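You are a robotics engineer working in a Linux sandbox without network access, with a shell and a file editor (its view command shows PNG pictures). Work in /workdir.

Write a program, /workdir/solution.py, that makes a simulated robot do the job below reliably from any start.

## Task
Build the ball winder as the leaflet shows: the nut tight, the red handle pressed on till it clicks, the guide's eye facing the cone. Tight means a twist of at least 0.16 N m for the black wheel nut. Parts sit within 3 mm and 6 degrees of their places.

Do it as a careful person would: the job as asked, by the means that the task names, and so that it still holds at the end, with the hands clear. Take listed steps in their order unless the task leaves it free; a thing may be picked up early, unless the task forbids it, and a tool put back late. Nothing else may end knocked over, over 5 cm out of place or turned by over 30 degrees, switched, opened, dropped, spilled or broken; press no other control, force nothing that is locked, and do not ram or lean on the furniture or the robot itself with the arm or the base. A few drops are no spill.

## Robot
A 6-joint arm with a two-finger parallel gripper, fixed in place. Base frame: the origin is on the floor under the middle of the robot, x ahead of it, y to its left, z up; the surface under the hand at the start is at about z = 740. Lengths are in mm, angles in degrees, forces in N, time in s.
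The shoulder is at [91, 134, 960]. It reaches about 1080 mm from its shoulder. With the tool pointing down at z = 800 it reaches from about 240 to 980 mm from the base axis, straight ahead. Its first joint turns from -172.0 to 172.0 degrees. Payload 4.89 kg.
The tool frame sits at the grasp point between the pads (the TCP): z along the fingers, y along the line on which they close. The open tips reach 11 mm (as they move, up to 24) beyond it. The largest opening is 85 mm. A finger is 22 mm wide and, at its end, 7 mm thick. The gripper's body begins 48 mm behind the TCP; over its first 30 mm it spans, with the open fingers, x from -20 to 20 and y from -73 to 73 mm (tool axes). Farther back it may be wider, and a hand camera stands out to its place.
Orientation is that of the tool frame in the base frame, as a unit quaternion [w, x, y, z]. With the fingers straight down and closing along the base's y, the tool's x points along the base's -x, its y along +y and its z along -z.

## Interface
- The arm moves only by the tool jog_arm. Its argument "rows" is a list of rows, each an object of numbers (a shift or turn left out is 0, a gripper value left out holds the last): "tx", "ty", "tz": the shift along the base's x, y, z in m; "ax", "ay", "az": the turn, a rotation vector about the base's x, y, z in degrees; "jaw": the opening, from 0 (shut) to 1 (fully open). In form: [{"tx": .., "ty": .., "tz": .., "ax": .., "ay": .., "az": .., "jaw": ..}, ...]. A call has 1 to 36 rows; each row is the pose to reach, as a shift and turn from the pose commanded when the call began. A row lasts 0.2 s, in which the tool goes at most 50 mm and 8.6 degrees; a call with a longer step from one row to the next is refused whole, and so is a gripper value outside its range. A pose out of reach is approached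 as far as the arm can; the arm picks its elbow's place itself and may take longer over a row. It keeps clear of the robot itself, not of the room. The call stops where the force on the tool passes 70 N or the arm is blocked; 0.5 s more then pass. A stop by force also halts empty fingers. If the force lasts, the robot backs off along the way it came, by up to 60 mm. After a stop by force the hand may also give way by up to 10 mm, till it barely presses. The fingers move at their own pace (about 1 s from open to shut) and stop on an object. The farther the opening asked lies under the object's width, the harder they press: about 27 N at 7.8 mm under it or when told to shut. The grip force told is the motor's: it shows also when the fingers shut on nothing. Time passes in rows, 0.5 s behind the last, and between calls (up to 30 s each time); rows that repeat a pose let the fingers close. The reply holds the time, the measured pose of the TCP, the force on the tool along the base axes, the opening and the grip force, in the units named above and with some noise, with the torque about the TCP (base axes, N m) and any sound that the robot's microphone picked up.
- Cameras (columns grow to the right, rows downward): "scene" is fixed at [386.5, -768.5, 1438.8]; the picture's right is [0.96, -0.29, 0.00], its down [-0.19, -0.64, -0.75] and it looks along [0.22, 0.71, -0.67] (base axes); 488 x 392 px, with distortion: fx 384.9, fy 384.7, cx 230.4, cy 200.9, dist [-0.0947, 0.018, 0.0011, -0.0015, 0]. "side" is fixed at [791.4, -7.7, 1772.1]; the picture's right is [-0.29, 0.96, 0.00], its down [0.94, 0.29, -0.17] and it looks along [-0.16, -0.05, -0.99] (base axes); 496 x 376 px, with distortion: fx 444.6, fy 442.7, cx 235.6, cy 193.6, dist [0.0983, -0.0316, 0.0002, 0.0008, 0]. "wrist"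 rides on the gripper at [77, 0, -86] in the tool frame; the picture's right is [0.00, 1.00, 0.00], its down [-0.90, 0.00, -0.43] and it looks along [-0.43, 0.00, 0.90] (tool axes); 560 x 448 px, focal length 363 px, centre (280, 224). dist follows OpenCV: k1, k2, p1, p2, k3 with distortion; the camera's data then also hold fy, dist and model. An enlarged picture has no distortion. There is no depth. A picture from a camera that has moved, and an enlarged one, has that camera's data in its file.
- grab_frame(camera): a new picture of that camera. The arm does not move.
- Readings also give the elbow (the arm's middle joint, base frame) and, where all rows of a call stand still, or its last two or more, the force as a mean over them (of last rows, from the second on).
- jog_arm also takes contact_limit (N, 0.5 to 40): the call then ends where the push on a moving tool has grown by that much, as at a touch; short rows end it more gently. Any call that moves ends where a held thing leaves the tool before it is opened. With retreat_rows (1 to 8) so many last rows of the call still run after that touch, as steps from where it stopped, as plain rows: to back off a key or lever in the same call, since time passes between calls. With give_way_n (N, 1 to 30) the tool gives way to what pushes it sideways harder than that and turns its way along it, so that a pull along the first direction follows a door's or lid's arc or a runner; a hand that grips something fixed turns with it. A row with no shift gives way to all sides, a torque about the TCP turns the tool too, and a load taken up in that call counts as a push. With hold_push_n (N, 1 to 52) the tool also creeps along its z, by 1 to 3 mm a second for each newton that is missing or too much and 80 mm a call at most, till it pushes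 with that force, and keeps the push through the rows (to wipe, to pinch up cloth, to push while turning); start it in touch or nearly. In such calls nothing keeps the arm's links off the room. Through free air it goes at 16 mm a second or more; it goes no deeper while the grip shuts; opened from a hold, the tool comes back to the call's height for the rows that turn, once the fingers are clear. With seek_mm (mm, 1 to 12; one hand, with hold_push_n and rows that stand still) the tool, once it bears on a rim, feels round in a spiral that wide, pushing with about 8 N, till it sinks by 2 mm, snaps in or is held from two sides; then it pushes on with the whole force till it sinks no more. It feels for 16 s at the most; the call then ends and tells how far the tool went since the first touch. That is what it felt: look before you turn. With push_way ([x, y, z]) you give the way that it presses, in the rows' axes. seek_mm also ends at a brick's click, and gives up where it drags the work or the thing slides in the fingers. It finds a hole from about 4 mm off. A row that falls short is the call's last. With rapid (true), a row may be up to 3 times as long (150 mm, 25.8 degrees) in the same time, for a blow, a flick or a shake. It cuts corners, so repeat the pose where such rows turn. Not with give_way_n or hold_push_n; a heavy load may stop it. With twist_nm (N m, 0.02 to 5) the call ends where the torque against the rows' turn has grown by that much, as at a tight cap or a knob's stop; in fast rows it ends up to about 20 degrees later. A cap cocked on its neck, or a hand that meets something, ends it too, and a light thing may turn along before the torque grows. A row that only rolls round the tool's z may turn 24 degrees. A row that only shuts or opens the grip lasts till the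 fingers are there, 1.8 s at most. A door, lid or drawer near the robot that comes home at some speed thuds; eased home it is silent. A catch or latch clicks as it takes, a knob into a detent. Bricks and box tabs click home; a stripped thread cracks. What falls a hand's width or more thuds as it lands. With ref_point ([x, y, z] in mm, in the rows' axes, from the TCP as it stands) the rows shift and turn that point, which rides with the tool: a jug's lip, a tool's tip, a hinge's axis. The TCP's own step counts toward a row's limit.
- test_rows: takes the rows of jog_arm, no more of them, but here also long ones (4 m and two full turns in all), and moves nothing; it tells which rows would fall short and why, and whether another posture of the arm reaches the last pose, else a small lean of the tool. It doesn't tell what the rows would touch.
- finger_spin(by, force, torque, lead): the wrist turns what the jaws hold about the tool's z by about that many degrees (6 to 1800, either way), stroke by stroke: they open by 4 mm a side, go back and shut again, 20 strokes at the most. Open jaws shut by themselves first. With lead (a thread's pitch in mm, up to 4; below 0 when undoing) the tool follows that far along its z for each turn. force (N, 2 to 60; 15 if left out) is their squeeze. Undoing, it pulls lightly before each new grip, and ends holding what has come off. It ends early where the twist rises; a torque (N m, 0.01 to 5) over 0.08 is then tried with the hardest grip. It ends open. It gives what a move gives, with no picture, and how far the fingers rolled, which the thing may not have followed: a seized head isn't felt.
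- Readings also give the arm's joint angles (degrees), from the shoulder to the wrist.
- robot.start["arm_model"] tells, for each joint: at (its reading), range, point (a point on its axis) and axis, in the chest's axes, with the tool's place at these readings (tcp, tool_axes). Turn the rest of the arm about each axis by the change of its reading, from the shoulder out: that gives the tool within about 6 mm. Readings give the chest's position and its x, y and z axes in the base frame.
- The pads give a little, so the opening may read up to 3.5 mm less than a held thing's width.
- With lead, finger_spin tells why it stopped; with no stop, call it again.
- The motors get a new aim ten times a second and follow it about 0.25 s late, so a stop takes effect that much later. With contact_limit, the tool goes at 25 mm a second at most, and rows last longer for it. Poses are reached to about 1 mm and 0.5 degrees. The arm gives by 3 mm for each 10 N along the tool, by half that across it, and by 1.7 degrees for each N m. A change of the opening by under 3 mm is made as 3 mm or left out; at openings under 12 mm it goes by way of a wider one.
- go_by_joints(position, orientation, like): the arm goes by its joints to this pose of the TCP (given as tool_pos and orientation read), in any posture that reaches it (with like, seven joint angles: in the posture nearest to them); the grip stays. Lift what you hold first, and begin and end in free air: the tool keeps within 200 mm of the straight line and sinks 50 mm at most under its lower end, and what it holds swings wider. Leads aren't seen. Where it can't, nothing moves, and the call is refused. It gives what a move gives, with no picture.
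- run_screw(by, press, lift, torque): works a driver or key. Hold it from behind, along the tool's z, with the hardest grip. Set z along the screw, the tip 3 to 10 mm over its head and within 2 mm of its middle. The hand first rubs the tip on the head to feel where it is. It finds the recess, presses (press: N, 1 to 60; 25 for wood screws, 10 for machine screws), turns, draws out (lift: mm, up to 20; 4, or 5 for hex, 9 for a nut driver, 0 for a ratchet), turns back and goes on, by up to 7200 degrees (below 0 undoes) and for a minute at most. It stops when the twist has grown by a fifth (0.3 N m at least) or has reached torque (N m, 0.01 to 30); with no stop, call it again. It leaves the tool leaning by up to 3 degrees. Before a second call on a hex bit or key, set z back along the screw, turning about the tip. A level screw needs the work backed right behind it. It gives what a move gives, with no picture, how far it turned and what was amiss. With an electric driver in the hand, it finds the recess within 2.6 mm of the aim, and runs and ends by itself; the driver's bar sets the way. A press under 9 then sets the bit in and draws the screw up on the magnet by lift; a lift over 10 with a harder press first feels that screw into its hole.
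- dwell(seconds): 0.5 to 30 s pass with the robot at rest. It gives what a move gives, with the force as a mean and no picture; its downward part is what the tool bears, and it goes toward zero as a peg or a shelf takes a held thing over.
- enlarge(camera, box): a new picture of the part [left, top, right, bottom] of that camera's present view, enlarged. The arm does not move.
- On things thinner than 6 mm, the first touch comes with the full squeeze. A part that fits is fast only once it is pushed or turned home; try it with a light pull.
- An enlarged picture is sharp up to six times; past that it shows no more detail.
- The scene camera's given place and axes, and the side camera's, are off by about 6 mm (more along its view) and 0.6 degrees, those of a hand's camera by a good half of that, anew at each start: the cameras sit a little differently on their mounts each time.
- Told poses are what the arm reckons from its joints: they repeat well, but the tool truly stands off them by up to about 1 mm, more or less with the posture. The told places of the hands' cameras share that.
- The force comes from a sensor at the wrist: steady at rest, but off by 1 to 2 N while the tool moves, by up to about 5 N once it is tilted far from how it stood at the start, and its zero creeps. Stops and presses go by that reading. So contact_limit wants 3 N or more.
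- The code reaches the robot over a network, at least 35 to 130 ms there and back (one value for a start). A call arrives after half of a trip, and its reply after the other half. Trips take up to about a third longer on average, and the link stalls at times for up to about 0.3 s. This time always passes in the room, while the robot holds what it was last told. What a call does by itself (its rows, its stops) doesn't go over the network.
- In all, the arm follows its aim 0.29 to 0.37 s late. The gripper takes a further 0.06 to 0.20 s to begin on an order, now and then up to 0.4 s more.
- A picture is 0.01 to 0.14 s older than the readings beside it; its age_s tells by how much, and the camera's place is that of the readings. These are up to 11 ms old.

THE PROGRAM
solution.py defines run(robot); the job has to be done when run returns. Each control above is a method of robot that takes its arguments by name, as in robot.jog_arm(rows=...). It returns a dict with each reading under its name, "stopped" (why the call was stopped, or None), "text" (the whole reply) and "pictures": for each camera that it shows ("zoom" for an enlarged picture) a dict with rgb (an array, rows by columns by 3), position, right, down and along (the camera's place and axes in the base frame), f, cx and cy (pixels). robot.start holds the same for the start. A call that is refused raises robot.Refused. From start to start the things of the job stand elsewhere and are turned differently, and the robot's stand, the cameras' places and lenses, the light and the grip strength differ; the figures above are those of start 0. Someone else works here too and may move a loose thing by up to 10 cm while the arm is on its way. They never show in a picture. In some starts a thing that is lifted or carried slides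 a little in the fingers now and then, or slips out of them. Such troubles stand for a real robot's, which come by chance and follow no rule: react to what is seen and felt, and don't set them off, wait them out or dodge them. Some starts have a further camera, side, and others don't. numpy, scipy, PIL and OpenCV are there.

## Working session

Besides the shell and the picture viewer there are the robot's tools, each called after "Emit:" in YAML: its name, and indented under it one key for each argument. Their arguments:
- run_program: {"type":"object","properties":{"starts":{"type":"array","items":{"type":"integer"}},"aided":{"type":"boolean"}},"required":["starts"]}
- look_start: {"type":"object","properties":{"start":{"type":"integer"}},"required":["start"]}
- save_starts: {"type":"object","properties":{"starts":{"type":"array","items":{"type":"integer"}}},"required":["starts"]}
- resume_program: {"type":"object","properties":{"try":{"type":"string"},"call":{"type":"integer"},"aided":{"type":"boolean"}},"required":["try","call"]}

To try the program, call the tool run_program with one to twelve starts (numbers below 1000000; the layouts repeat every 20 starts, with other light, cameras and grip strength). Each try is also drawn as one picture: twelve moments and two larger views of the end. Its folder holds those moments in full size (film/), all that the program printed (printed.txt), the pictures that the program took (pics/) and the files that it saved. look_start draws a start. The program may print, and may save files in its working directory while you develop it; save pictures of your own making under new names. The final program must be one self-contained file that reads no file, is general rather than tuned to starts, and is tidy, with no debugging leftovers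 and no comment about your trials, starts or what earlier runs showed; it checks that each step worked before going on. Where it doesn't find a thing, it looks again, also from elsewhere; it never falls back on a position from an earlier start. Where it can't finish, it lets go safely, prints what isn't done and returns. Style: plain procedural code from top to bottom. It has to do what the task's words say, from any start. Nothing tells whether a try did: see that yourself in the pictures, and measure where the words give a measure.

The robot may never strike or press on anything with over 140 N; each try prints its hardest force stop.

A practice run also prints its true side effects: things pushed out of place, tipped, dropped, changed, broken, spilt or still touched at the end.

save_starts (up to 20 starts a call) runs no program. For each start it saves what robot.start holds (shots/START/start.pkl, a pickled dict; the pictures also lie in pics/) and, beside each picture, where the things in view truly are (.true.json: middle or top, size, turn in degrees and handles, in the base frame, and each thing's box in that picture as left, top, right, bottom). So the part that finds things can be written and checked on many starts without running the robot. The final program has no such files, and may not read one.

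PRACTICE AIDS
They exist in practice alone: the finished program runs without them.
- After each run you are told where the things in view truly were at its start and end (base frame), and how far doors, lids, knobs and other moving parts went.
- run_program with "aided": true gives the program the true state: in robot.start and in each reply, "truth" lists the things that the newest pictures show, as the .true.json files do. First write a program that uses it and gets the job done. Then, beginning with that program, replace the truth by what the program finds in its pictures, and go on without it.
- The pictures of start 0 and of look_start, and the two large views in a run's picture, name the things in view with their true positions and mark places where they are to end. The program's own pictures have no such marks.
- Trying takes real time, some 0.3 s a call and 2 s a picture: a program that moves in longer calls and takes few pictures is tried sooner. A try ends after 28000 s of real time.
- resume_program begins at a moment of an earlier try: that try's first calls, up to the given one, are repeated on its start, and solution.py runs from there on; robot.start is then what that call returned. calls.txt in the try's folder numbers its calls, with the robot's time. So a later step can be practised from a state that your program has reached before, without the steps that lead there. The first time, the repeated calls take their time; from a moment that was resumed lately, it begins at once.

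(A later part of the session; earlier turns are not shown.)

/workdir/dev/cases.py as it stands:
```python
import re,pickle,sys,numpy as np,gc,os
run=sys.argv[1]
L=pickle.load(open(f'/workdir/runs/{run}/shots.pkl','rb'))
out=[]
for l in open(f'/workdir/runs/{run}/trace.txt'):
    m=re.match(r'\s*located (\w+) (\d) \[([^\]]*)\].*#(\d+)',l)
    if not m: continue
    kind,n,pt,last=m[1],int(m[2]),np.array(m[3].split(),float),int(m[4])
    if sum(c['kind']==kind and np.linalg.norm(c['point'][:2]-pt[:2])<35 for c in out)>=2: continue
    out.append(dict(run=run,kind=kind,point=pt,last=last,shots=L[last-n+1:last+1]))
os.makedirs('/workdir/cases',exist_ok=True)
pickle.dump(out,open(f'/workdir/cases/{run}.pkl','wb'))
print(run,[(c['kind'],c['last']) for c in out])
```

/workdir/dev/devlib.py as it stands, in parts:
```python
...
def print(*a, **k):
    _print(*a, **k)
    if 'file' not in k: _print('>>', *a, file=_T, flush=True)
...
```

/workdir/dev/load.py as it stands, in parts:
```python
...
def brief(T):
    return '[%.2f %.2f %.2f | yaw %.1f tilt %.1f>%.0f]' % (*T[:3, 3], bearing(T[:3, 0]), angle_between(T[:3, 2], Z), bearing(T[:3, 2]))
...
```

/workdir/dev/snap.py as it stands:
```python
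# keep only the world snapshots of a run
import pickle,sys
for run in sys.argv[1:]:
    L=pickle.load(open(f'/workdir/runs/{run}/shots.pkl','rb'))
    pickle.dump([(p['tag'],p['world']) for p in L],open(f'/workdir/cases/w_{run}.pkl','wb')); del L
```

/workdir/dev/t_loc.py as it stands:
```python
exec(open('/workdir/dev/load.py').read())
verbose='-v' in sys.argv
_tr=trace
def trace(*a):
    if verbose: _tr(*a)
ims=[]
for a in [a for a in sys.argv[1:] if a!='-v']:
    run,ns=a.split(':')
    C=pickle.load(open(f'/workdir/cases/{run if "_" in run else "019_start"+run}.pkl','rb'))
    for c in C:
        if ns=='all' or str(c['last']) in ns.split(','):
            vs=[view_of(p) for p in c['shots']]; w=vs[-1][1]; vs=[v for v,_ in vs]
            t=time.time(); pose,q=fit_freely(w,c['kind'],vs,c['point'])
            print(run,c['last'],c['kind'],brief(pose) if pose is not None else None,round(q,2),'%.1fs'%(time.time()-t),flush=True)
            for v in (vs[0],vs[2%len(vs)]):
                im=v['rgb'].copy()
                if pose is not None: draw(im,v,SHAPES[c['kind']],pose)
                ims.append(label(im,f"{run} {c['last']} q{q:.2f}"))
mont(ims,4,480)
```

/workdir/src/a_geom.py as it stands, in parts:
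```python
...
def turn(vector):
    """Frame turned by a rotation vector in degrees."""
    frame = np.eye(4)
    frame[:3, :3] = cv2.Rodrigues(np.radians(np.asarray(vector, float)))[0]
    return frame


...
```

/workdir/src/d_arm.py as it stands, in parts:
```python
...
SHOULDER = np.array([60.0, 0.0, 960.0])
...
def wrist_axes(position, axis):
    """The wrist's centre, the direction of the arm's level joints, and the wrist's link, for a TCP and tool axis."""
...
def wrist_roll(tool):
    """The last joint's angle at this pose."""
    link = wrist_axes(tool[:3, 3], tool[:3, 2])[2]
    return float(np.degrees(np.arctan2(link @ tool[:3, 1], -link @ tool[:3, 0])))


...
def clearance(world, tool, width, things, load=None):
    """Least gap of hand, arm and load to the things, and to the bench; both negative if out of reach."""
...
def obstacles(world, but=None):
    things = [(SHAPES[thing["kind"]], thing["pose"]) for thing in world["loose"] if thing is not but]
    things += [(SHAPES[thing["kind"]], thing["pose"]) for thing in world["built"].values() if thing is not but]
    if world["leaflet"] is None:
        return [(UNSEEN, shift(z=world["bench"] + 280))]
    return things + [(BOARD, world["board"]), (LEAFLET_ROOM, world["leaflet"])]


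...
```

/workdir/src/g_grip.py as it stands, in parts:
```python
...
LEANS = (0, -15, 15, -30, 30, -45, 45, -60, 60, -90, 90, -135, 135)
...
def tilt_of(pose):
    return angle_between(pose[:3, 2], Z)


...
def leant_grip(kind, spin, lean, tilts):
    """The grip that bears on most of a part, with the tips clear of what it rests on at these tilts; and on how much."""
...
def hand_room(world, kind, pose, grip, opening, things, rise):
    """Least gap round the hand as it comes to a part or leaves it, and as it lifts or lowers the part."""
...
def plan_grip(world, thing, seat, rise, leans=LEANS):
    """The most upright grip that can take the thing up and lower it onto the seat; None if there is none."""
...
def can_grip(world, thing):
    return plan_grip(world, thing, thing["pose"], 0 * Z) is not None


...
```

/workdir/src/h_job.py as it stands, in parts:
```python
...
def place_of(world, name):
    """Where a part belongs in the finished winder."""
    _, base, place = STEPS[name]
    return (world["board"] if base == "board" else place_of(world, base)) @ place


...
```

```bash
cd /workdir; for s in 5 13 14 17; do echo == $s; grep -E "FORCED|SLIP|>>|located|PLAN|gripped|dragged|set down" runs/024_start$s/trace.txt | sed -n '/PLAN spindle/,$p' | cut -c1-150 | awk '!/located .* (None|0\.[0-4][0-9]* #)/' | head -34; done; tail -12 runs/024_start16/trace.txt | cut -c1-160
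```

```text
== 5
    PLAN spindle 51 0 0 [670.68 129.85 777.13 | yaw 153.5 tilt 180.0>142] #63
    gripped spindle 36.0 34.0 [-0.58 -0.14 37.72 | yaw -180.0 tilt 179.6>5] #64
    FORCED spindle [-79.13 77.84 71.61 | yaw 8.1 tilt 0.6>-166] #64
>> Trouble: forced drop of spindle.
    located spindle 4 [478.14 148.16 774.93] [493.41 145.00 756.85 | yaw -104.5 tilt 90.2>167] 0.85 #71
    PLAN spindle 51 0 -90 [468.84 152.21 770.45 | yaw -12.8 tilt 173.3>-101] #72
    gripped spindle 35.6 34.3 [25.93 0.24 14.24 | yaw 89.5 tilt 90.2>-180] #73
    SLIP spindle [493.62 62.18 802.70 | yaw -155.3 tilt 92.8>127] F: [0.9, 0.4, 0.2] | row 12: the held thing left the tool #73
>> Trouble: the spindle has slipped out of the fingers.
    located spindle 4 [481.41 102.03 774.93] [489.90 86.35 757.10 | yaw -133.5 tilt 90.3>137] 0.82 #81
    PLAN spindle 51 0 -45 [461.42 113.22 765.03 | yaw -43.5 tilt 134.7>-43] #81
    gripped spindle 35.6 34.4 [21.64 0.18 33.45 | yaw 68.0 tilt 134.9>-180] #82
    PLAN cone 50 75 -15 [646.08 21.32 794.44 | yaw 165.0 tilt 165.0>-15] #85
    gripped cone 35.2 34.7 [16.39 -0.52 52.91 | yaw 90.0 tilt 164.9>180] #86
    SLIP cone [644.85 22.57 849.54 | yaw 75.0 tilt 0.4>49] F: [0.4, -0.6, 0.6] | row 6: the held thing left the tool #86
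>> Trouble: the cone has slipped out of the fingers.
    PLAN cone 50 75 -15 [652.01 27.65 794.44 | yaw 165.0 tilt 165.0>-15] #88
    gripped cone 35.2 35.2 [16.16 -0.18 52.94 | yaw 89.8 tilt 165.1>179] #89
    PLAN handle 37 0 90 [618.87 -100.45 765.77 | yaw 148.6 tilt 178.0>149] #93
    gripped handle 21.6 34.5 [-17.79 -0.14 14.16 | yaw -110.7 tilt 89.9>0] #94
    set down [0.14 -0.34 0.11 | yaw 0.2 tilt 0.0>-154] F: [1.4, 0.2, 2.0] | row 11: touch #95
    PLAN handle 37 -120 -45 [525.76 99.85 766.79 | yaw -79.1 tilt 137.0>-79] #97
    gripped handle 22.0 34.7 [11.80 -0.36 33.15 | yaw -67.7 tilt 135.0>180] #98
    PLAN guide 33 0 -30 [743.23 -181.42 814.11 | yaw 135.7 tilt 150.0>-44] #101
    gripped guide 18.0 34.9 [29.97 0.40 69.26 | yaw -0.0 tilt 149.7>-180] #102
    FORCED guide [-122.85 35.61 131.49 | yaw 104.8 tilt 2.1>-38] #102
>> Trouble: forced drop of guide.
>> Trouble: no guide is to be seen.
    located guide 4 [673.82 -26.43 748.28] [668.48 1.76 747.34 | yaw -46.8 tilt 89.6>-69] 0.89 #176
    dragged [-55.   0.   0.] F: [3.9, 0.0, 7.3] #177
>> Trouble: no guide is to be seen.
    located guide 4 [620.18 -24.46 748.28] [613.95 2.62 747.41 | yaw 176.9 tilt 89.7>-70] 0.92 #245
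    PLAN guide 33 0 -45 [639.19 -66.26 766.31 | yaw 111.1 tilt 135.3>110] #245
    gripped guide 18.0 35.2 [39.20 -0.03 65.57 | yaw -0.3 tilt 135.1>-180] #246
== 13
    PLAN spindle 51 0 0 [527.55 102.79 776.74 | yaw 148.5 tilt 180.0>126] #54
    gripped spindle 35.9 26.8 [0.35 -0.28 37.85 | yaw 179.6 tilt 179.7>101] #55
    SLIP spindle [634.83 57.85 828.35 | yaw 31.3 tilt 0.3>66] F: [-0.8, -0.7, 0.8] | row 16: the held thing left the tool #55
>> Trouble: the spindle has slipped out of the fingers.
    located spindle 4 [636.93 251.16 757.04] [597.67 251.33 756.40 | yaw -81.0 tilt 90.4>6] 0.82 #62
    PLAN spindle 51 0 -90 [622.96 255.65 769.91 | yaw -173.9 tilt 173.2>-88] #63
    gripped spindle 35.5 26.5 [25.32 0.32 13.35 | yaw -89.9 tilt 90.0>180] #64
    set down [-0.55 0.52 0.44 | yaw 0.0 tilt 0.3>3] F: [0.5, -0.6, 0.8] | row 11: touch #65
    PLAN spindle 51 0 45 [513.95 9.54 764.82 | yaw 89.7 tilt 134.2>-77] #67
    gripped spindle 35.9 27.3 [-21.49 -0.31 34.17 | yaw 159.4 tilt 135.0>-0] #68
    PLAN cone 50 -270 15 [780.78 171.65 794.05 | yaw -180.0 tilt 165.0>180] #71
    gripped cone 35.1 26.8 [-16.37 -0.10 52.98 | yaw 90.2 tilt 164.9>1] #72
    FORCED cone [33.31 150.23 116.94 | yaw 90.2 tilt 5.4>93] #72
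>> Trouble: forced drop of cone.
    located cone 4 [763.39 195.55 763.51] [764.23 153.38 772.26 | yaw 11.8 tilt 103.1>90] 0.89 #78
    PLAN cone 50 -135 -60 [764.78 205.83 770.68 | yaw -89.4 tilt 136.9>-92] #78
    gripped cone 35.1 26.9 [39.29 0.34 34.74 | yaw 90.1 tilt 119.9>-180] #79
    SLIP cone [757.19 138.87 905.89 | yaw 175.8 tilt 100.8>84] F: [1.7, -1.5, -0.4] | row 11: the held thing left the tool #79
>> Trouble: the cone has slipped out of the fingers.
    located cone 4 [714.15 140.45 781.54] [715.27 142.16 751.18 | yaw -47.5 tilt 20.7>90] 0.94 #85
    PLAN cone 50 -150 15 [714.71 159.82 803.42 | yaw -112.8 tilt 144.8>-99] #85
    gripped cone 35.1 26.3 [-16.45 0.08 53.21 | yaw 89.9 tilt 164.9>0] #86
    PLAN handle 37 0 -90 [835.64 -477.92 765.39 | yaw 159.8 tilt 178.0>-20] #90
    gripped handle 22.0 27.0 [18.19 0.04 14.50 | yaw -77.6 tilt 89.9>180] #91
    set down [-0.14 -0.35 0.42 | yaw -0.2 tilt 0.2>-53] F: [0.0, -0.3, 1.3] | row 12: touch #92
    PLAN handle 37 -120 -45 [474.06 132.56 766.40 | yaw -73.7 tilt 137.0>-74] #94
    gripped handle 22.0 27.2 [11.85 -0.14 33.77 | yaw -67.7 tilt 134.9>-180] #95
    FORCED handle [-225.05 12.39 89.62 | yaw -40.5 tilt 65.8>88] #95
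>> Trouble: forced drop of handle.
    PLAN handle 37 -120 -45 [607.37 92.05 766.40 | yaw 38.6 tilt 137.0>39] #97
    gripped handle 22.0 27.3 [11.39 0.17 32.88 | yaw -67.7 tilt 134.9>-180] #98
    PLAN guide 33 -180 -30 [493.93 -155.52 813.73 | yaw -145.1 tilt 150.0>35] #101
    gripped guide 18.1 26.7 [29.29 -0.28 70.07 | yaw 0.1 tilt 150.2>180] #102
    FORCED guide [-135.74 129.87 41.18 | yaw 125.3 tilt 12.4>-19] #102
== 14
    PLAN spindle 51 0 0 [47.50 696.48 777.93 | yaw -45.3 tilt 180.0>138] #45
    gripped spindle 36.0 24.0 [0.21 0.14 38.10 | yaw -0.1 tilt 179.8>22] #46
    PLAN cone 50 -210 -15 [125.76 853.42 795.24 | yaw -105.0 tilt 165.0>75] #49
    gripped cone 35.5 24.3 [16.06 0.23 52.40 | yaw 104.4 tilt 164.9>-179] #50
    PLAN handle 37 -120 -60 [479.40 612.02 768.77 | yaw -36.5 tilt 152.0>-37] #53
    gripped handle 22.1 23.6 [16.72 0.50 28.88 | yaw -73.5 tilt 120.1>-180] #54
    PLAN guide 33 -180 -60 [653.54 458.03 810.13 | yaw 116.9 tilt 120.0>-63] #57
    gripped guide 17.9 23.0 [55.05 -0.13 45.28 | yaw 90.0 tilt 120.3>180] #58
    SLIP guide [298.52 455.33 904.66 | yaw 80.1 tilt 14.6>-10] F: [1.0, 0.7, 0.4] | heard: thud | row 26: the held thing left the tool #58
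>> Trouble: the guide has slipped out of the fingers.
    located guide 4 [380.93 346.01 795.48] [320.22 399.80 747.85 | yaw 46.8 tilt 88.3>-43] 0.54 #64
>> Trouble: there is no way to grip the guide.
>> Trouble: there is no way to grip the guide.
>> Trouble: there is no way to grip the guide.
>> Trouble: there is no way to grip the guide.
>> Not done: guide.
== 17
    PLAN spindle 51 0 0 [552.87 43.38 778.15 | yaw -179.0 tilt 180.0>163] #57
    gripped spindle 35.8 31.5 [0.29 -0.49 37.71 | yaw -179.8 tilt 179.9>90] #58
    PLAN cone 50 -255 -15 [726.77 251.16 795.45 | yaw -165.0 tilt 165.0>15] #61
    gripped cone 35.2 31.6 [15.96 -0.45 52.57 | yaw 89.8 tilt 165.2>180] #62
    FORCED cone [43.98 215.34 100.60 | yaw 104.9 tilt 0.1>-173] #62
>> Trouble: forced drop of cone.
    PLAN cone 50 -255 -15 [723.30 272.05 795.45 | yaw -165.0 tilt 165.0>15] #64
    gripped cone 35.2 31.5 [16.73 0.13 52.37 | yaw 90.0 tilt 164.8>-180] #65
    PLAN handle 37 0 90 [458.24 -283.87 766.79 | yaw 137.7 tilt 178.0>138] #69
    gripped handle 21.8 32.3 [-17.90 -0.06 15.15 | yaw -102.3 tilt 90.0>0] #70
    set down [0.08 -0.23 0.13 | yaw 0.1 tilt 0.2>122] F: [0.4, 0.7, 1.0] | row 11: touch #71
    PLAN handle 37 -120 -45 [422.27 20.60 767.80 | yaw -87.3 tilt 137.0>-87] #73
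    gripped handle 22.1 31.6 [11.92 0.13 33.42 | yaw -67.5 tilt 135.0>-180] #74
    FORCED handle [0.51 -97.45 73.01 | yaw -90.0 tilt 0.3>134] #74
>> Trouble: forced drop of handle.
    PLAN handle 37 -120 -45 [573.62 -143.30 767.80 | yaw 21.1 tilt 137.0>21] #76
    gripped handle 22.1 32.1 [12.02 0.10 33.37 | yaw -68.0 tilt 134.8>-180] #77
    PLAN guide 33 0 -30 [675.13 -450.72 815.13 | yaw 44.9 tilt 150.0>-135] #80
    gripped guide 17.9 32.2 [29.27 0.82 69.17 | yaw -0.1 tilt 150.1>-180] #81
    FORCED guide [-0.48 117.25 87.01 | yaw 89.8 tilt 0.1>157] #81
>> Trouble: forced drop of guide.
    located guide 4 [600.2  139.45 749.3 ] [598.92 195.94 748.20 | yaw -9.0 tilt 89.6>-88] 0.84 #94
    dragged [-55.   0.   0.] F: [3.1, -1.4, 7.2] #95
    located guide 4 [551.86 101.8  795.7 ] [543.78 195.65 748.30 | yaw 1.6 tilt 90.2>-88] 0.66 #101
>> Trouble: there is no way to grip the guide.
>> Trouble: there is no way to grip the guide.
>> Trouble: there is no way to grip the guide.
>> Trouble: there is no way to grip the guide.
>> Not done: guide.
    down [0.22 0.25 0.08 | yaw -0.2 tilt 0.2>147] F: [-0.1, -0.1, 0.7] | row 21: touch #48
    misfit wheel's bush -0.42 0.0 [0.39 0.23 -0.42 | yaw 0.0 tilt 0.0>3] 0.98 #49
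    PLAN wheel 49 0 0 [739.39 -277.09 777.70 | yaw 116.1 tilt 180.0>-57] #50
>> Trouble: there is no clear way for the hand.
    F: [0.8, 0.4, -1.2] | mean force: [0.98, 0.22, -1.4] #50
>> Trouble: there is no clear way for the hand.
    F: [0.9, 0.1, -1.4] | mean force: [0.94, 0.21, -1.37] #50
>> Trouble: there is no clear way for the hand.
    F: [0.8, 0.1, -1.3] | mean force: [0.91, 0.22, -1.38] #50
>> Trouble: there is no clear way for the hand.
    F: [0.9, 0.0, -1.5] | mean force: [0.89, 0.24, -1.36] #50
>> Not done: wheel, nut, spindle, cone, handle, guide.
```

```bash
cd /workdir; python3 dev/snap.py 024_start14 024_start17 024_start16; for s in 5 13 14 17; do python3 dev/cases.py 024_start$s | cut -c1-400; done; cat > dev/t_plan.py <<'E'
exec(open('/workdir/dev/load.py').read())
for run in sys.argv[2:]:
    kind=sys.argv[1]
    tag,w=pickle.load(open(f'/workdir/cases/w_{run}.pkl','rb'))[-1]
    print(run,tag,brief(w['board']))
    th=[t for t in w['loose'] if t['kind']==kind][0]; print(th['pose'])
    seat=place_of(w,kind)
    print('can grip',can_grip(w,th),'direct',plan_grip(w,th,seat,40*Z) is not None)
    for lean in LEANS:
        r=[]
        for spin in range(0,360,90):
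            g,b=leant_grip(kind,spin%180,lean,(round(tilt_of(th['pose'])),0))
            G=turn(spin*Z)@g; T=th['pose']@G
            if abs(T[2,1])<0.34 and T[2,2]<0: r.append((spin,round(float(b),1),np.round(clearance(w,T,33,obstacles(w)),1).tolist(),round(float(hand_room(w,kind,th['pose'],G,33,obstacles(w,th),40*Z)),1),
                 [round(float(hand_room(w,kind,seat,turn(k*Z)@G,27,obstacles(w,th),40*Z)),1) for k in (0,180)]))
        print(lean,r)
E
python3 dev/t_plan.py guide 024_start14 024_start17; python3 - <<'E'
exec(open('/workdir/dev/load.py').read())
tag,w=pickle.load(open(f'/workdir/cases/w_024_start16.pkl','rb'))[-1]
T=w['aim']; print(brief(T),wrist_roll(T),clearance(w,T,49,obstacles(w)))
wrist, side, link = wrist_axes(T[:3,3],T[:3,2]); end = wrist - 100 * link - 127 * side; print(np.linalg.norm(end - SHOULDER - 7 * side))
E
```

```text
024_start5 [('nut', 49), ('spindle', 71), ('spindle', 81), ('guide', 109), ('guide', 116), ('guide', 123), ('guide', 131), ('guide', 147), ('guide', 183), ('guide', 190), ('guide', 194), ('guide', 209)]
024_start13 [('spindle', 62), ('cone', 78), ('cone', 85), ('guide', 109), ('guide', 117), ('guide', 126)]
024_start14 [('guide', 64)]
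024_start17 [('wheel', 48), ('guide', 87), ('guide', 94), ('guide', 101)]
024_start14 take_stock/free_places [316.81 720.23 758.13 | yaw 44.9 tilt 0.0>-139]
[[  0.68  -0.01   0.73 320.22]
 [  0.73   0.03  -0.68 399.8 ]
 [ -0.02   1.     0.03 747.85]
 [  0.     0.     0.     1.  ]]
can grip False direct False
0 [(90, 32.4, [-100.0, -100.0], -1.0, [-1.0, -1.0]), (270, 32.4, [4.1, -53.8], -1.0, [-1.0, -1.0])]
-15 [(270, 29.2, [4.1, -20.1], -1.0, [-1.0, -1.0])]
15 [(90, 29.2, [4.1, -61.8], -1.0, [-1.0, -1.0])]
-30 [(270, 21.1, [6.1, -0.6], -1.0, [4.4, -1.0])]
30 [(90, 21.1, [6.1, -23.7], -1.0, [4.4, -1.0])]
-45 [(270, 18.6, [5.2, -0.4], -1.0, [4.4, -1.0])]
45 [(90, 18.6, [5.2, -0.4], -1.0, [4.4, -1.0])]
-60 [(270, 21.7, [7.4, -0.4], -1.0, [4.4, -1.0])]
60 [(90, 21.7, [7.4, -0.4], -1.0, [4.4, -1.0])]
-90 [(270, 19.3, [7.4, 0.8], -1.0, [-1.0, -1.0])]
90 [(90, 19.3, [7.4, 0.8], -1.0, [-1.0, -1.0])]
-135 [(270, 18.6, [4.7, -0.4], -1.0, [-1.0, -1.0])]
135 [(90, 18.6, [4.7, -0.4], -1.0, [-1.0, -1.0])]
024_start17 take_stock/free_places [682.85 35.22 758.35 | yaw 0.1 tilt 0.0>-173]
[[  1.    -0.01   0.03 543.78]
 [  0.03  -0.    -1.   195.65]
 [  0.01   1.    -0.   748.3 ]
 [  0.     0.     0.     1.  ]]
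can grip False direct False
0 []
-15 [(270, 29.9, [4.1, -27.0], -1.0, [-1.0, -1.0])]
15 [(90, 29.9, [4.1, -69.3], -1.0, [-1.0, -1.0])]
-30 [(270, 23.4, [4.1, -3.2], -1.0, [2.2, -1.0])]
30 [(90, 23.4, [4.1, -31.1], -1.0, [-1.0, 2.2])]
-45 [(270, 19.6, [4.2, -2.7], -1.0, [3.9, -1.0])]
45 [(90, 19.6, [4.2, -2.7], -1.0, [-1.0, 3.9])]
-60 [(270, 22.1, [7.4, -2.9], -1.0, [4.4, -1.0])]
60 [(90, 22.1, [7.4, -2.9], -1.0, [-1.0, -1.0])]
-90 [(270, 19.3, [7.4, -0.5], -1.0, [-1.0, -1.0])]
90 [(90, 19.3, [7.4, -0.5], -1.0, [-1.0, -1.0])]
-135 [(270, 19.6, [4.2, -2.7], -1.0, [-1.0, -1.0])]
135 [(90, 19.6, [4.2, -2.7], -1.0, [-1.0, -1.0])]
[744.02 -204.36 1161.56 | yaw 105.1 tilt 154.3>105] 38.77795116180455 (200.0, np.float64(399.3878315446134))
807.8348919096836
```

```bash
cd /workdir; python3 dev/t_loc.py 024_start14:64 024_start17:87,94,101 024_start5:109,116,123,131 024_start13:109,117
```

```text
024_start14 64 guide [320.50 399.89 748.35 | yaw 46.6 tilt 89.8>-43] 0.62 5.0s
024_start17 87 guide [602.26 80.79 748.83 | yaw -45.3 tilt 90.7>92] 0.48 2.7s
024_start17 94 guide [598.92 195.94 748.20 | yaw -9.0 tilt 89.6>-88] 0.84 5.5s
024_start17 101 guide [543.79 195.65 748.30 | yaw 1.6 tilt 90.1>-88] 0.65 4.7s
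024_start5 109 guide None 0.0 2.6s
024_start5 116 guide None 0.0 2.5s
024_start5 123 guide None 0.0 2.5s
024_start5 131 guide None 0.0 2.7s
024_start13 109 guide None 0.0 2.9s
024_start13 117 guide [628.79 81.78 755.68 | yaw 176.3 tilt 94.2>-100] 0.43 3.1s
```

View /workdir/pics/m.png

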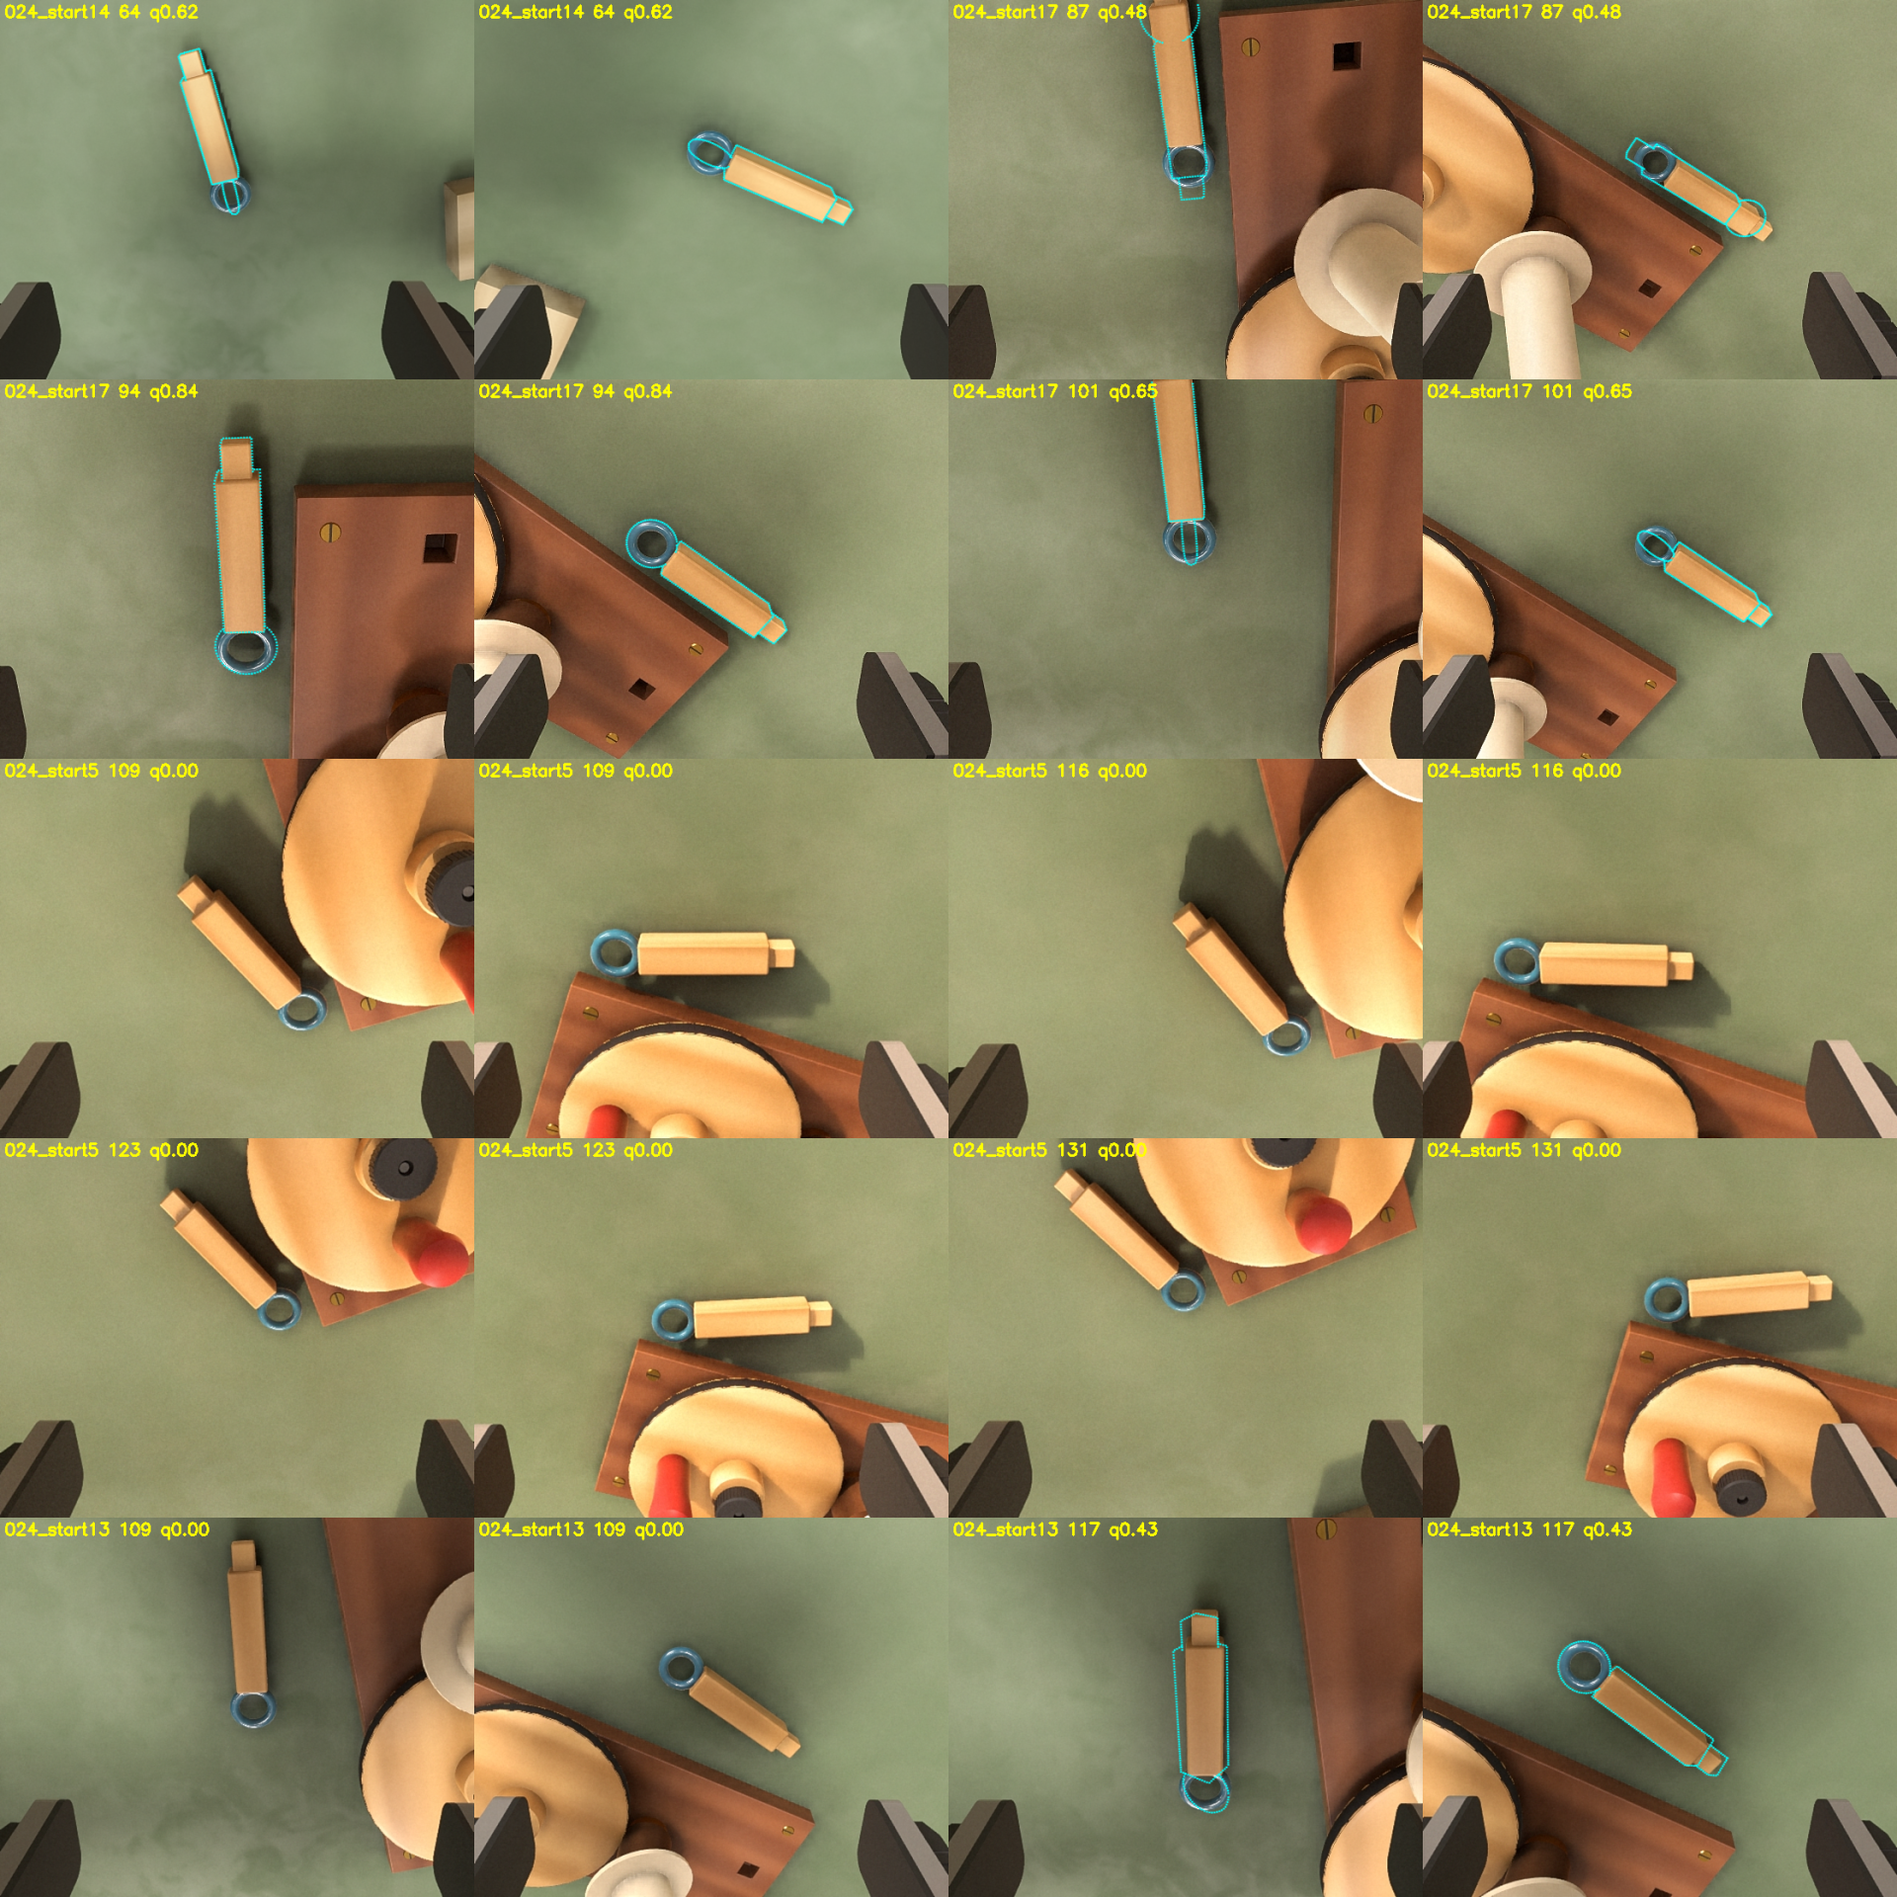

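```bash
cd /workdir; ls; ls src dev; wc -l src/*; cat src/a_geom.py src/b_kit.py
```

```text
cases
dev
pics
runs
shots
solution.py
src
src_v13
src_v16
src_v19
start0
dev:
build.sh
c_fit_old.py
cases.py
col1.py
dev_sheet.py
dev_truth.py
devlib.py
drops.py
ed.py
final.py
fitdev.py
handm.py
last.sh
lib0.py
load.py
m_base.py
m_f.py
m_parts.py
mont.py
o2.py
o3.py
o4.py
o_board.py
o_leaf.py
ov.py
rect.py
shapefit.py
snap.py
t1.py
t2.py
t3.py
t4.py
t5.py
t6.py
t_board.py
t_col.py
t_cover.py
t_hand.py
t_hand2.py
t_hand3.py
t_loc.py
t_plan.py
tl.py
x2.py
x_wheel.py

src:
a_geom.py
b_kit.py
c_fit.py
d_arm.py
e_see.py
f_find.py
g_grip.py
h_job.py
y_world.py
z_run.py
   95 src/a_geom.py
  108 src/b_kit.py
  160 src/c_fit.py
  271 src/d_arm.py
  205 src/e_see.py
  292 src/f_find.py
  294 src/g_grip.py
  208 src/h_job.py
   14 src/y_world.py
   47 src/z_run.py
 1694 total
import collections
import functools

import cv2
import numpy as np
from scipy.spatial import ConvexHull
from scipy.spatial.transform import Rotation

# ---------------------------------------------------------------- frames

X, Y, Z = np.eye(3)


def shift(x=0.0, y=0.0, z=0.0):
    frame = np.eye(4)
    frame[:3, 3] = x, y, z
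    return frame


def turn(vector):
    """Frame turned by a rotation vector in degrees."""
    frame = np.eye(4)
    frame[:3, :3] = cv2.Rodrigues(np.radians(np.asarray(vector, float)))[0]
    return frame


def nudge(six):
    return shift(*six[:3]) @ turn(six[3:6])


def inverse(frame):
    result = np.eye(4)
    result[:3, :3] = frame[:3, :3].T
    result[:3, 3] = -frame[:3, :3].T @ frame[:3, 3]
    return result


def carry(frame, points):
    return np.asarray(points, float) @ frame[:3, :3].T + frame[:3, 3]


def turn_between(a, b):
    """Rotation vector (degrees, base axes) that takes frame a to frame b."""
    return Rotation.from_matrix(b[:3, :3] @ a[:3, :3].T).as_rotvec(degrees=True)


def bearing(vector):
    return float(np.degrees(np.arctan2(vector[1], vector[0])))


def wrap(angle):
    return (angle + 180.0) % 360.0 - 180.0


def angle_between(a, b):
    return float(np.degrees(np.arccos(np.clip(a @ b / np.linalg.norm(a) / np.linalg.norm(b), -1, 1))))


# ---------------------------------------------------------------- shapes


def ring(radius, z, x=0.0, y=0.0, corners=40):
    a = np.arange(corners) * 2 * np.pi / corners
    return np.stack([x + radius * np.cos(a), y + radius * np.sin(a), np.full(corners, float(z))], 1)


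def lathe(profile, x=0.0, y=0.0, corners=40):
    return np.vstack([ring(radius, z, x, y, corners) for radius, z in profile])


def oblong(x0, x1, y0, y1, z):
    return np.array([[x0, y0, z], [x1, y0, z], [x1, y1, z], [x0, y1, z]], float)


def block(x0, x1, y0, y1, z0, z1):
    return np.vstack([oblong(x0, x1, y0, y1, z0), oblong(x0, x1, y0, y1, z1)])


def shape(solids, rims=()):
    """A thing as convex solids, plus closed lines that show on its faces."""
    pieces = list(solids) + list(rims)
    ends = np.cumsum([0] + [len(p) for p in pieces])
    spans = [np.arange(a, b) for a, b in zip(ends, ends[1:])]
    points = np.vstack(pieces)
    middle = (points.min(0) + points.max(0)) / 2
    return {"points": points, "solids": spans[:len(solids)], "rims": spans[len(solids):],
            "faces": [np.unique(ConvexHull(s).equations.round(5), axis=0) for s in solids],
            "middle": middle, "radius": np.linalg.norm(points - middle, axis=1).max()}


def distances(thing, points):
    """Distance of each point (thing's frame) from the thing; negative inside."""
    return np.min([(points @ faces[:, :3].T + faces[:, 3]).max(1) for faces in thing["faces"]], axis=0)


# ---------------------------------------------------------------- the kit
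# A part's frame sits in the middle of its underside, z up its axis.  The board's frame sits in the
# middle of its top face, y pointing from the wheel's pin to the guide's socket.

BOARD_HEIGHT = 18.0
WHEEL_PIN, SPINDLE_PIN, SOCKET = -55.2, 33.6, 117.05
SLANT = shift(z=42) @ turn(20 * Y)
CRANK = shift(42, 0, 14)
HANDLE_LENGTH = 50.8


def slanted_rim(radius):
    rim = ring(radius, 0)
    rim[:, 2] = SLANT[2, 3] - rim[:, 0] * SLANT[0, 2] / SLANT[2, 2]
    return rim


def eye_ring():
    loops = [ring(11.5 + 2.9 * np.cos(a), 2.9 * np.sin(a), corners=28) for a in np.radians([-90, -45, 0, 45, 90])]
    return carry(shift(z=96.3) @ turn(90 * Y), np.vstack(loops))


BOARD = shape(
    [block(-60, 60, -140.2, 140.2, -BOARD_HEIGHT + 0.5, -1),
     lathe([(4.95, 0), (4.95, 33), (4, 33.9)], y=SPINDLE_PIN, corners=20),
     lathe([(4.95, 0), (4.95, 40.8), (4.5, 41.3)], y=WHEEL_PIN, corners=20),
     lathe([(3, 39), (3, 51.4), (2.4, 52)], y=WHEEL_PIN, corners=16)],
    [oblong(-60, 60, -140.2, 140.2, -1), oblong(-6.25, 6.25, SOCKET - 6.25, SOCKET + 6.25, -0.9)]
    + [ring(4.15, 0, 46.05 * a, 125.05 * b, 16) for a in (1, -1) for b in (1, -1)])
FITTINGS = shape([BOARD["points"][span] for span in BOARD["solids"][1:]], [BOARD["points"][BOARD["rims"][1]]])
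CRANK_PIN = shape([lathe([(3.9, 13), (3.9, 34.9), (3.2, 35.6)], x=42, corners=16)], [ring(3.2, 35.6, x=42, corners=16)])

SHAPES = {
    "bush": shape([lathe([(13.5, 0), (14, 0.5), (14, 9.5), (13.5, 10)])], [ring(5.27, 10), ring(5.27, 0)]),
    "wheel": shape([lathe([(70, 1.6), (70, 11.6), (62, 13)], corners=64), lathe([(17, 0), (17, 28.7), (16, 29.7)]),
                    CRANK_PIN["points"][CRANK_PIN["solids"][0]]],
                   [ring(70, 11.6, corners=64), ring(5.2, 29.7)]),
    "nut": shape([lathe([(14.1, 3.3), (14.1, 13), (13, 14)]), lathe([(7, 0), (7, 5)], corners=20)],
                 [ring(3.3, 14, corners=20), ring(3.3, 0, corners=20), ring(13, 14)]),
    "spindle": shape([np.vstack([ring(17.2, 0), ring(18.1, 0.9), slanted_rim(17.7)]),
                      carry(SLANT, lathe([(5, 0), (5, 28.3), (3.5, 29.8)], corners=20))],
                     [slanted_rim(17.3), carry(SLANT, ring(5, 28.3, corners=20)), carry(SLANT, ring(3.5, 29.8, corners=20))]),
    "cone": shape([lathe([(34.35, 0), (34.35, 3)]), lathe([(19.1, 2), (15.6, 82), (13, 85.2)])],
                  [ring(34.35, 3), ring(13, 85.2)]),
    "handle": shape([lathe([(10.5, 0), (11, 0.5), (11, 30)]),
                     lathe([(9, 15), (11, 29.7), (12.5, 42), (10.9, 47.8), (6.5, HANDLE_LENGTH)])],
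                    [ring(10.5, 0), ring(4.7, 0, corners=20)]),
    "guide": shape([block(-6, 6, -6, 6, 0, 15), block(-8.95, 8.95, -8.95, 8.95, 14.2, 82.9), eye_ring()]),
    "offcut": shape([block(-35, 35, -35, 35, 0, 22)], [oblong(-35, 35, -35, 35, 22)]),
}
LEAFLET = shape([np.vstack([oblong(0, 3, -210, 210, 0), oblong(132, 135, -210, 210, 265)])])
LEAFLET_ROOM = shape([np.vstack([oblong(-4, 195, -215, 215, 0), oblong(128, 145, -215, 215, 270)]),
                      block(205, 600, -900, 900, 0, 1200)])
UNSEEN = shape([block(-1500, 1500, -1500, 1500, -300, 0)])


def lying(tilt, spin=0.0):
    return turn(tilt * Y) @ turn(spin * Z)


# rests: the ways a thing can lie, the usual one first.  zone: the stretch of its axis where the pads may bear,
# width: its width there.  entry: how far above its seat it is clear of its pin or socket.
PARTS = {
    "bush": {"colours": ["brass", "glare"], "rests": [lying(0), lying(90)], "round": True,
             "width": 28, "zone": (2, 10), "entry": 34},
    "wheel": {"colours": ["beech", "glare"], "rests": [lying(0)], "round": False,
              "width": 34, "zone": (15.5, 30), "entry": 43},
    "nut": {"colours": ["black"], "rests": [lying(0), lying(90), lying(180)], "round": True,
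            "width": 28, "zone": (4, 14), "entry": 12},
    "spindle": {"colours": ["walnut"], "rests": [lying(0), lying(90), lying(90, 90)], "round": False,
                "width": 36, "zone": (15, 36), "entry": 24},
    "cone": {"colours": ["cream", "pine", "glare"], "rests": [lying(0), lying(103)], "round": True,
             "width": 35, "zone": (30, 60), "entry": 30},
    "handle": {"colours": ["red"], "rests": [lying(88), lying(0), lying(180)], "round": True,
               "width": 22, "zone": (7, 30), "entry": 22},
    "guide": {"colours": ["beech", "blue"], "rests": [lying(0), lying(90), lying(87, 90)], "round": False,
              "width": 18, "zone": (48, 82), "entry": 14},
    "offcut": {"colours": ["pine", "cream", "glare"], "rests": [lying(0)], "round": False},
}

# Colours as seen against the bench: log(red / green), log(blue / green), log(green); a spread for each.
COLOURS = {
    "bench": [((0, 0, -0.15), (0.03, 0.045, 0.5))],
    "brass": [((0.33, -0.55, -0.2), (0.07, 0.2, 0.4)), ((0.17, -0.28, 0.4), (0.07, 0.12, 0.3)),
              ((0.2, -0.6, -0.6), (0.08, 0.25, 0.4))],
    "beech": [((0.34, -0.18, 0.1), (0.045, 0.07, 0.3)), ((0.25, -0.1, 0.5), (0.05, 0.07, 0.15))],
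    "pine": [((0.22, 0.0, 0.25), (0.03, 0.05, 0.25))],
    "cream": [((0.14, 0.13, 0.45), (0.04, 0.07, 0.25))],
    "black": [((0.12, 0.22, -0.75), (0.04, 0.06, 0.35))],
    "walnut": [((0.4, -0.05, -0.9), (0.11, 0.15, 0.25))],
    "red": [((1.05, 0.1, -0.6), (0.18, 0.1, 0.4))],
    "blue": [((-0.2, 0.33, -0.15), (0.2, 0.09, 0.35))],
    "teak": [((0.57, -0.05, -0.25), (0.08, 0.09, 0.25))],
}

# The job in the leaflet's order: for each step the kind of part, what it goes on, and its place there.
STEPS = {
    "spindle's bush": ("bush", "board", shift(0, SPINDLE_PIN, 0)),
    "wheel's bush": ("bush", "board", shift(0, WHEEL_PIN, 0)),
    "wheel": ("wheel", "board", shift(0, WHEEL_PIN, 10) @ turn(-90 * Z)),
    "nut": ("nut", "board", shift(0, WHEEL_PIN, 41.3)),
    "spindle": ("spindle", "board", shift(0, SPINDLE_PIN, 10) @ turn(90 * Z)),
    "cone": ("cone", "spindle", SLANT),
    "handle": ("handle", "wheel", CRANK),
    "guide": ("guide", "board", shift(0, SOCKET, -14) @ turn(90 * Z)),
}
```

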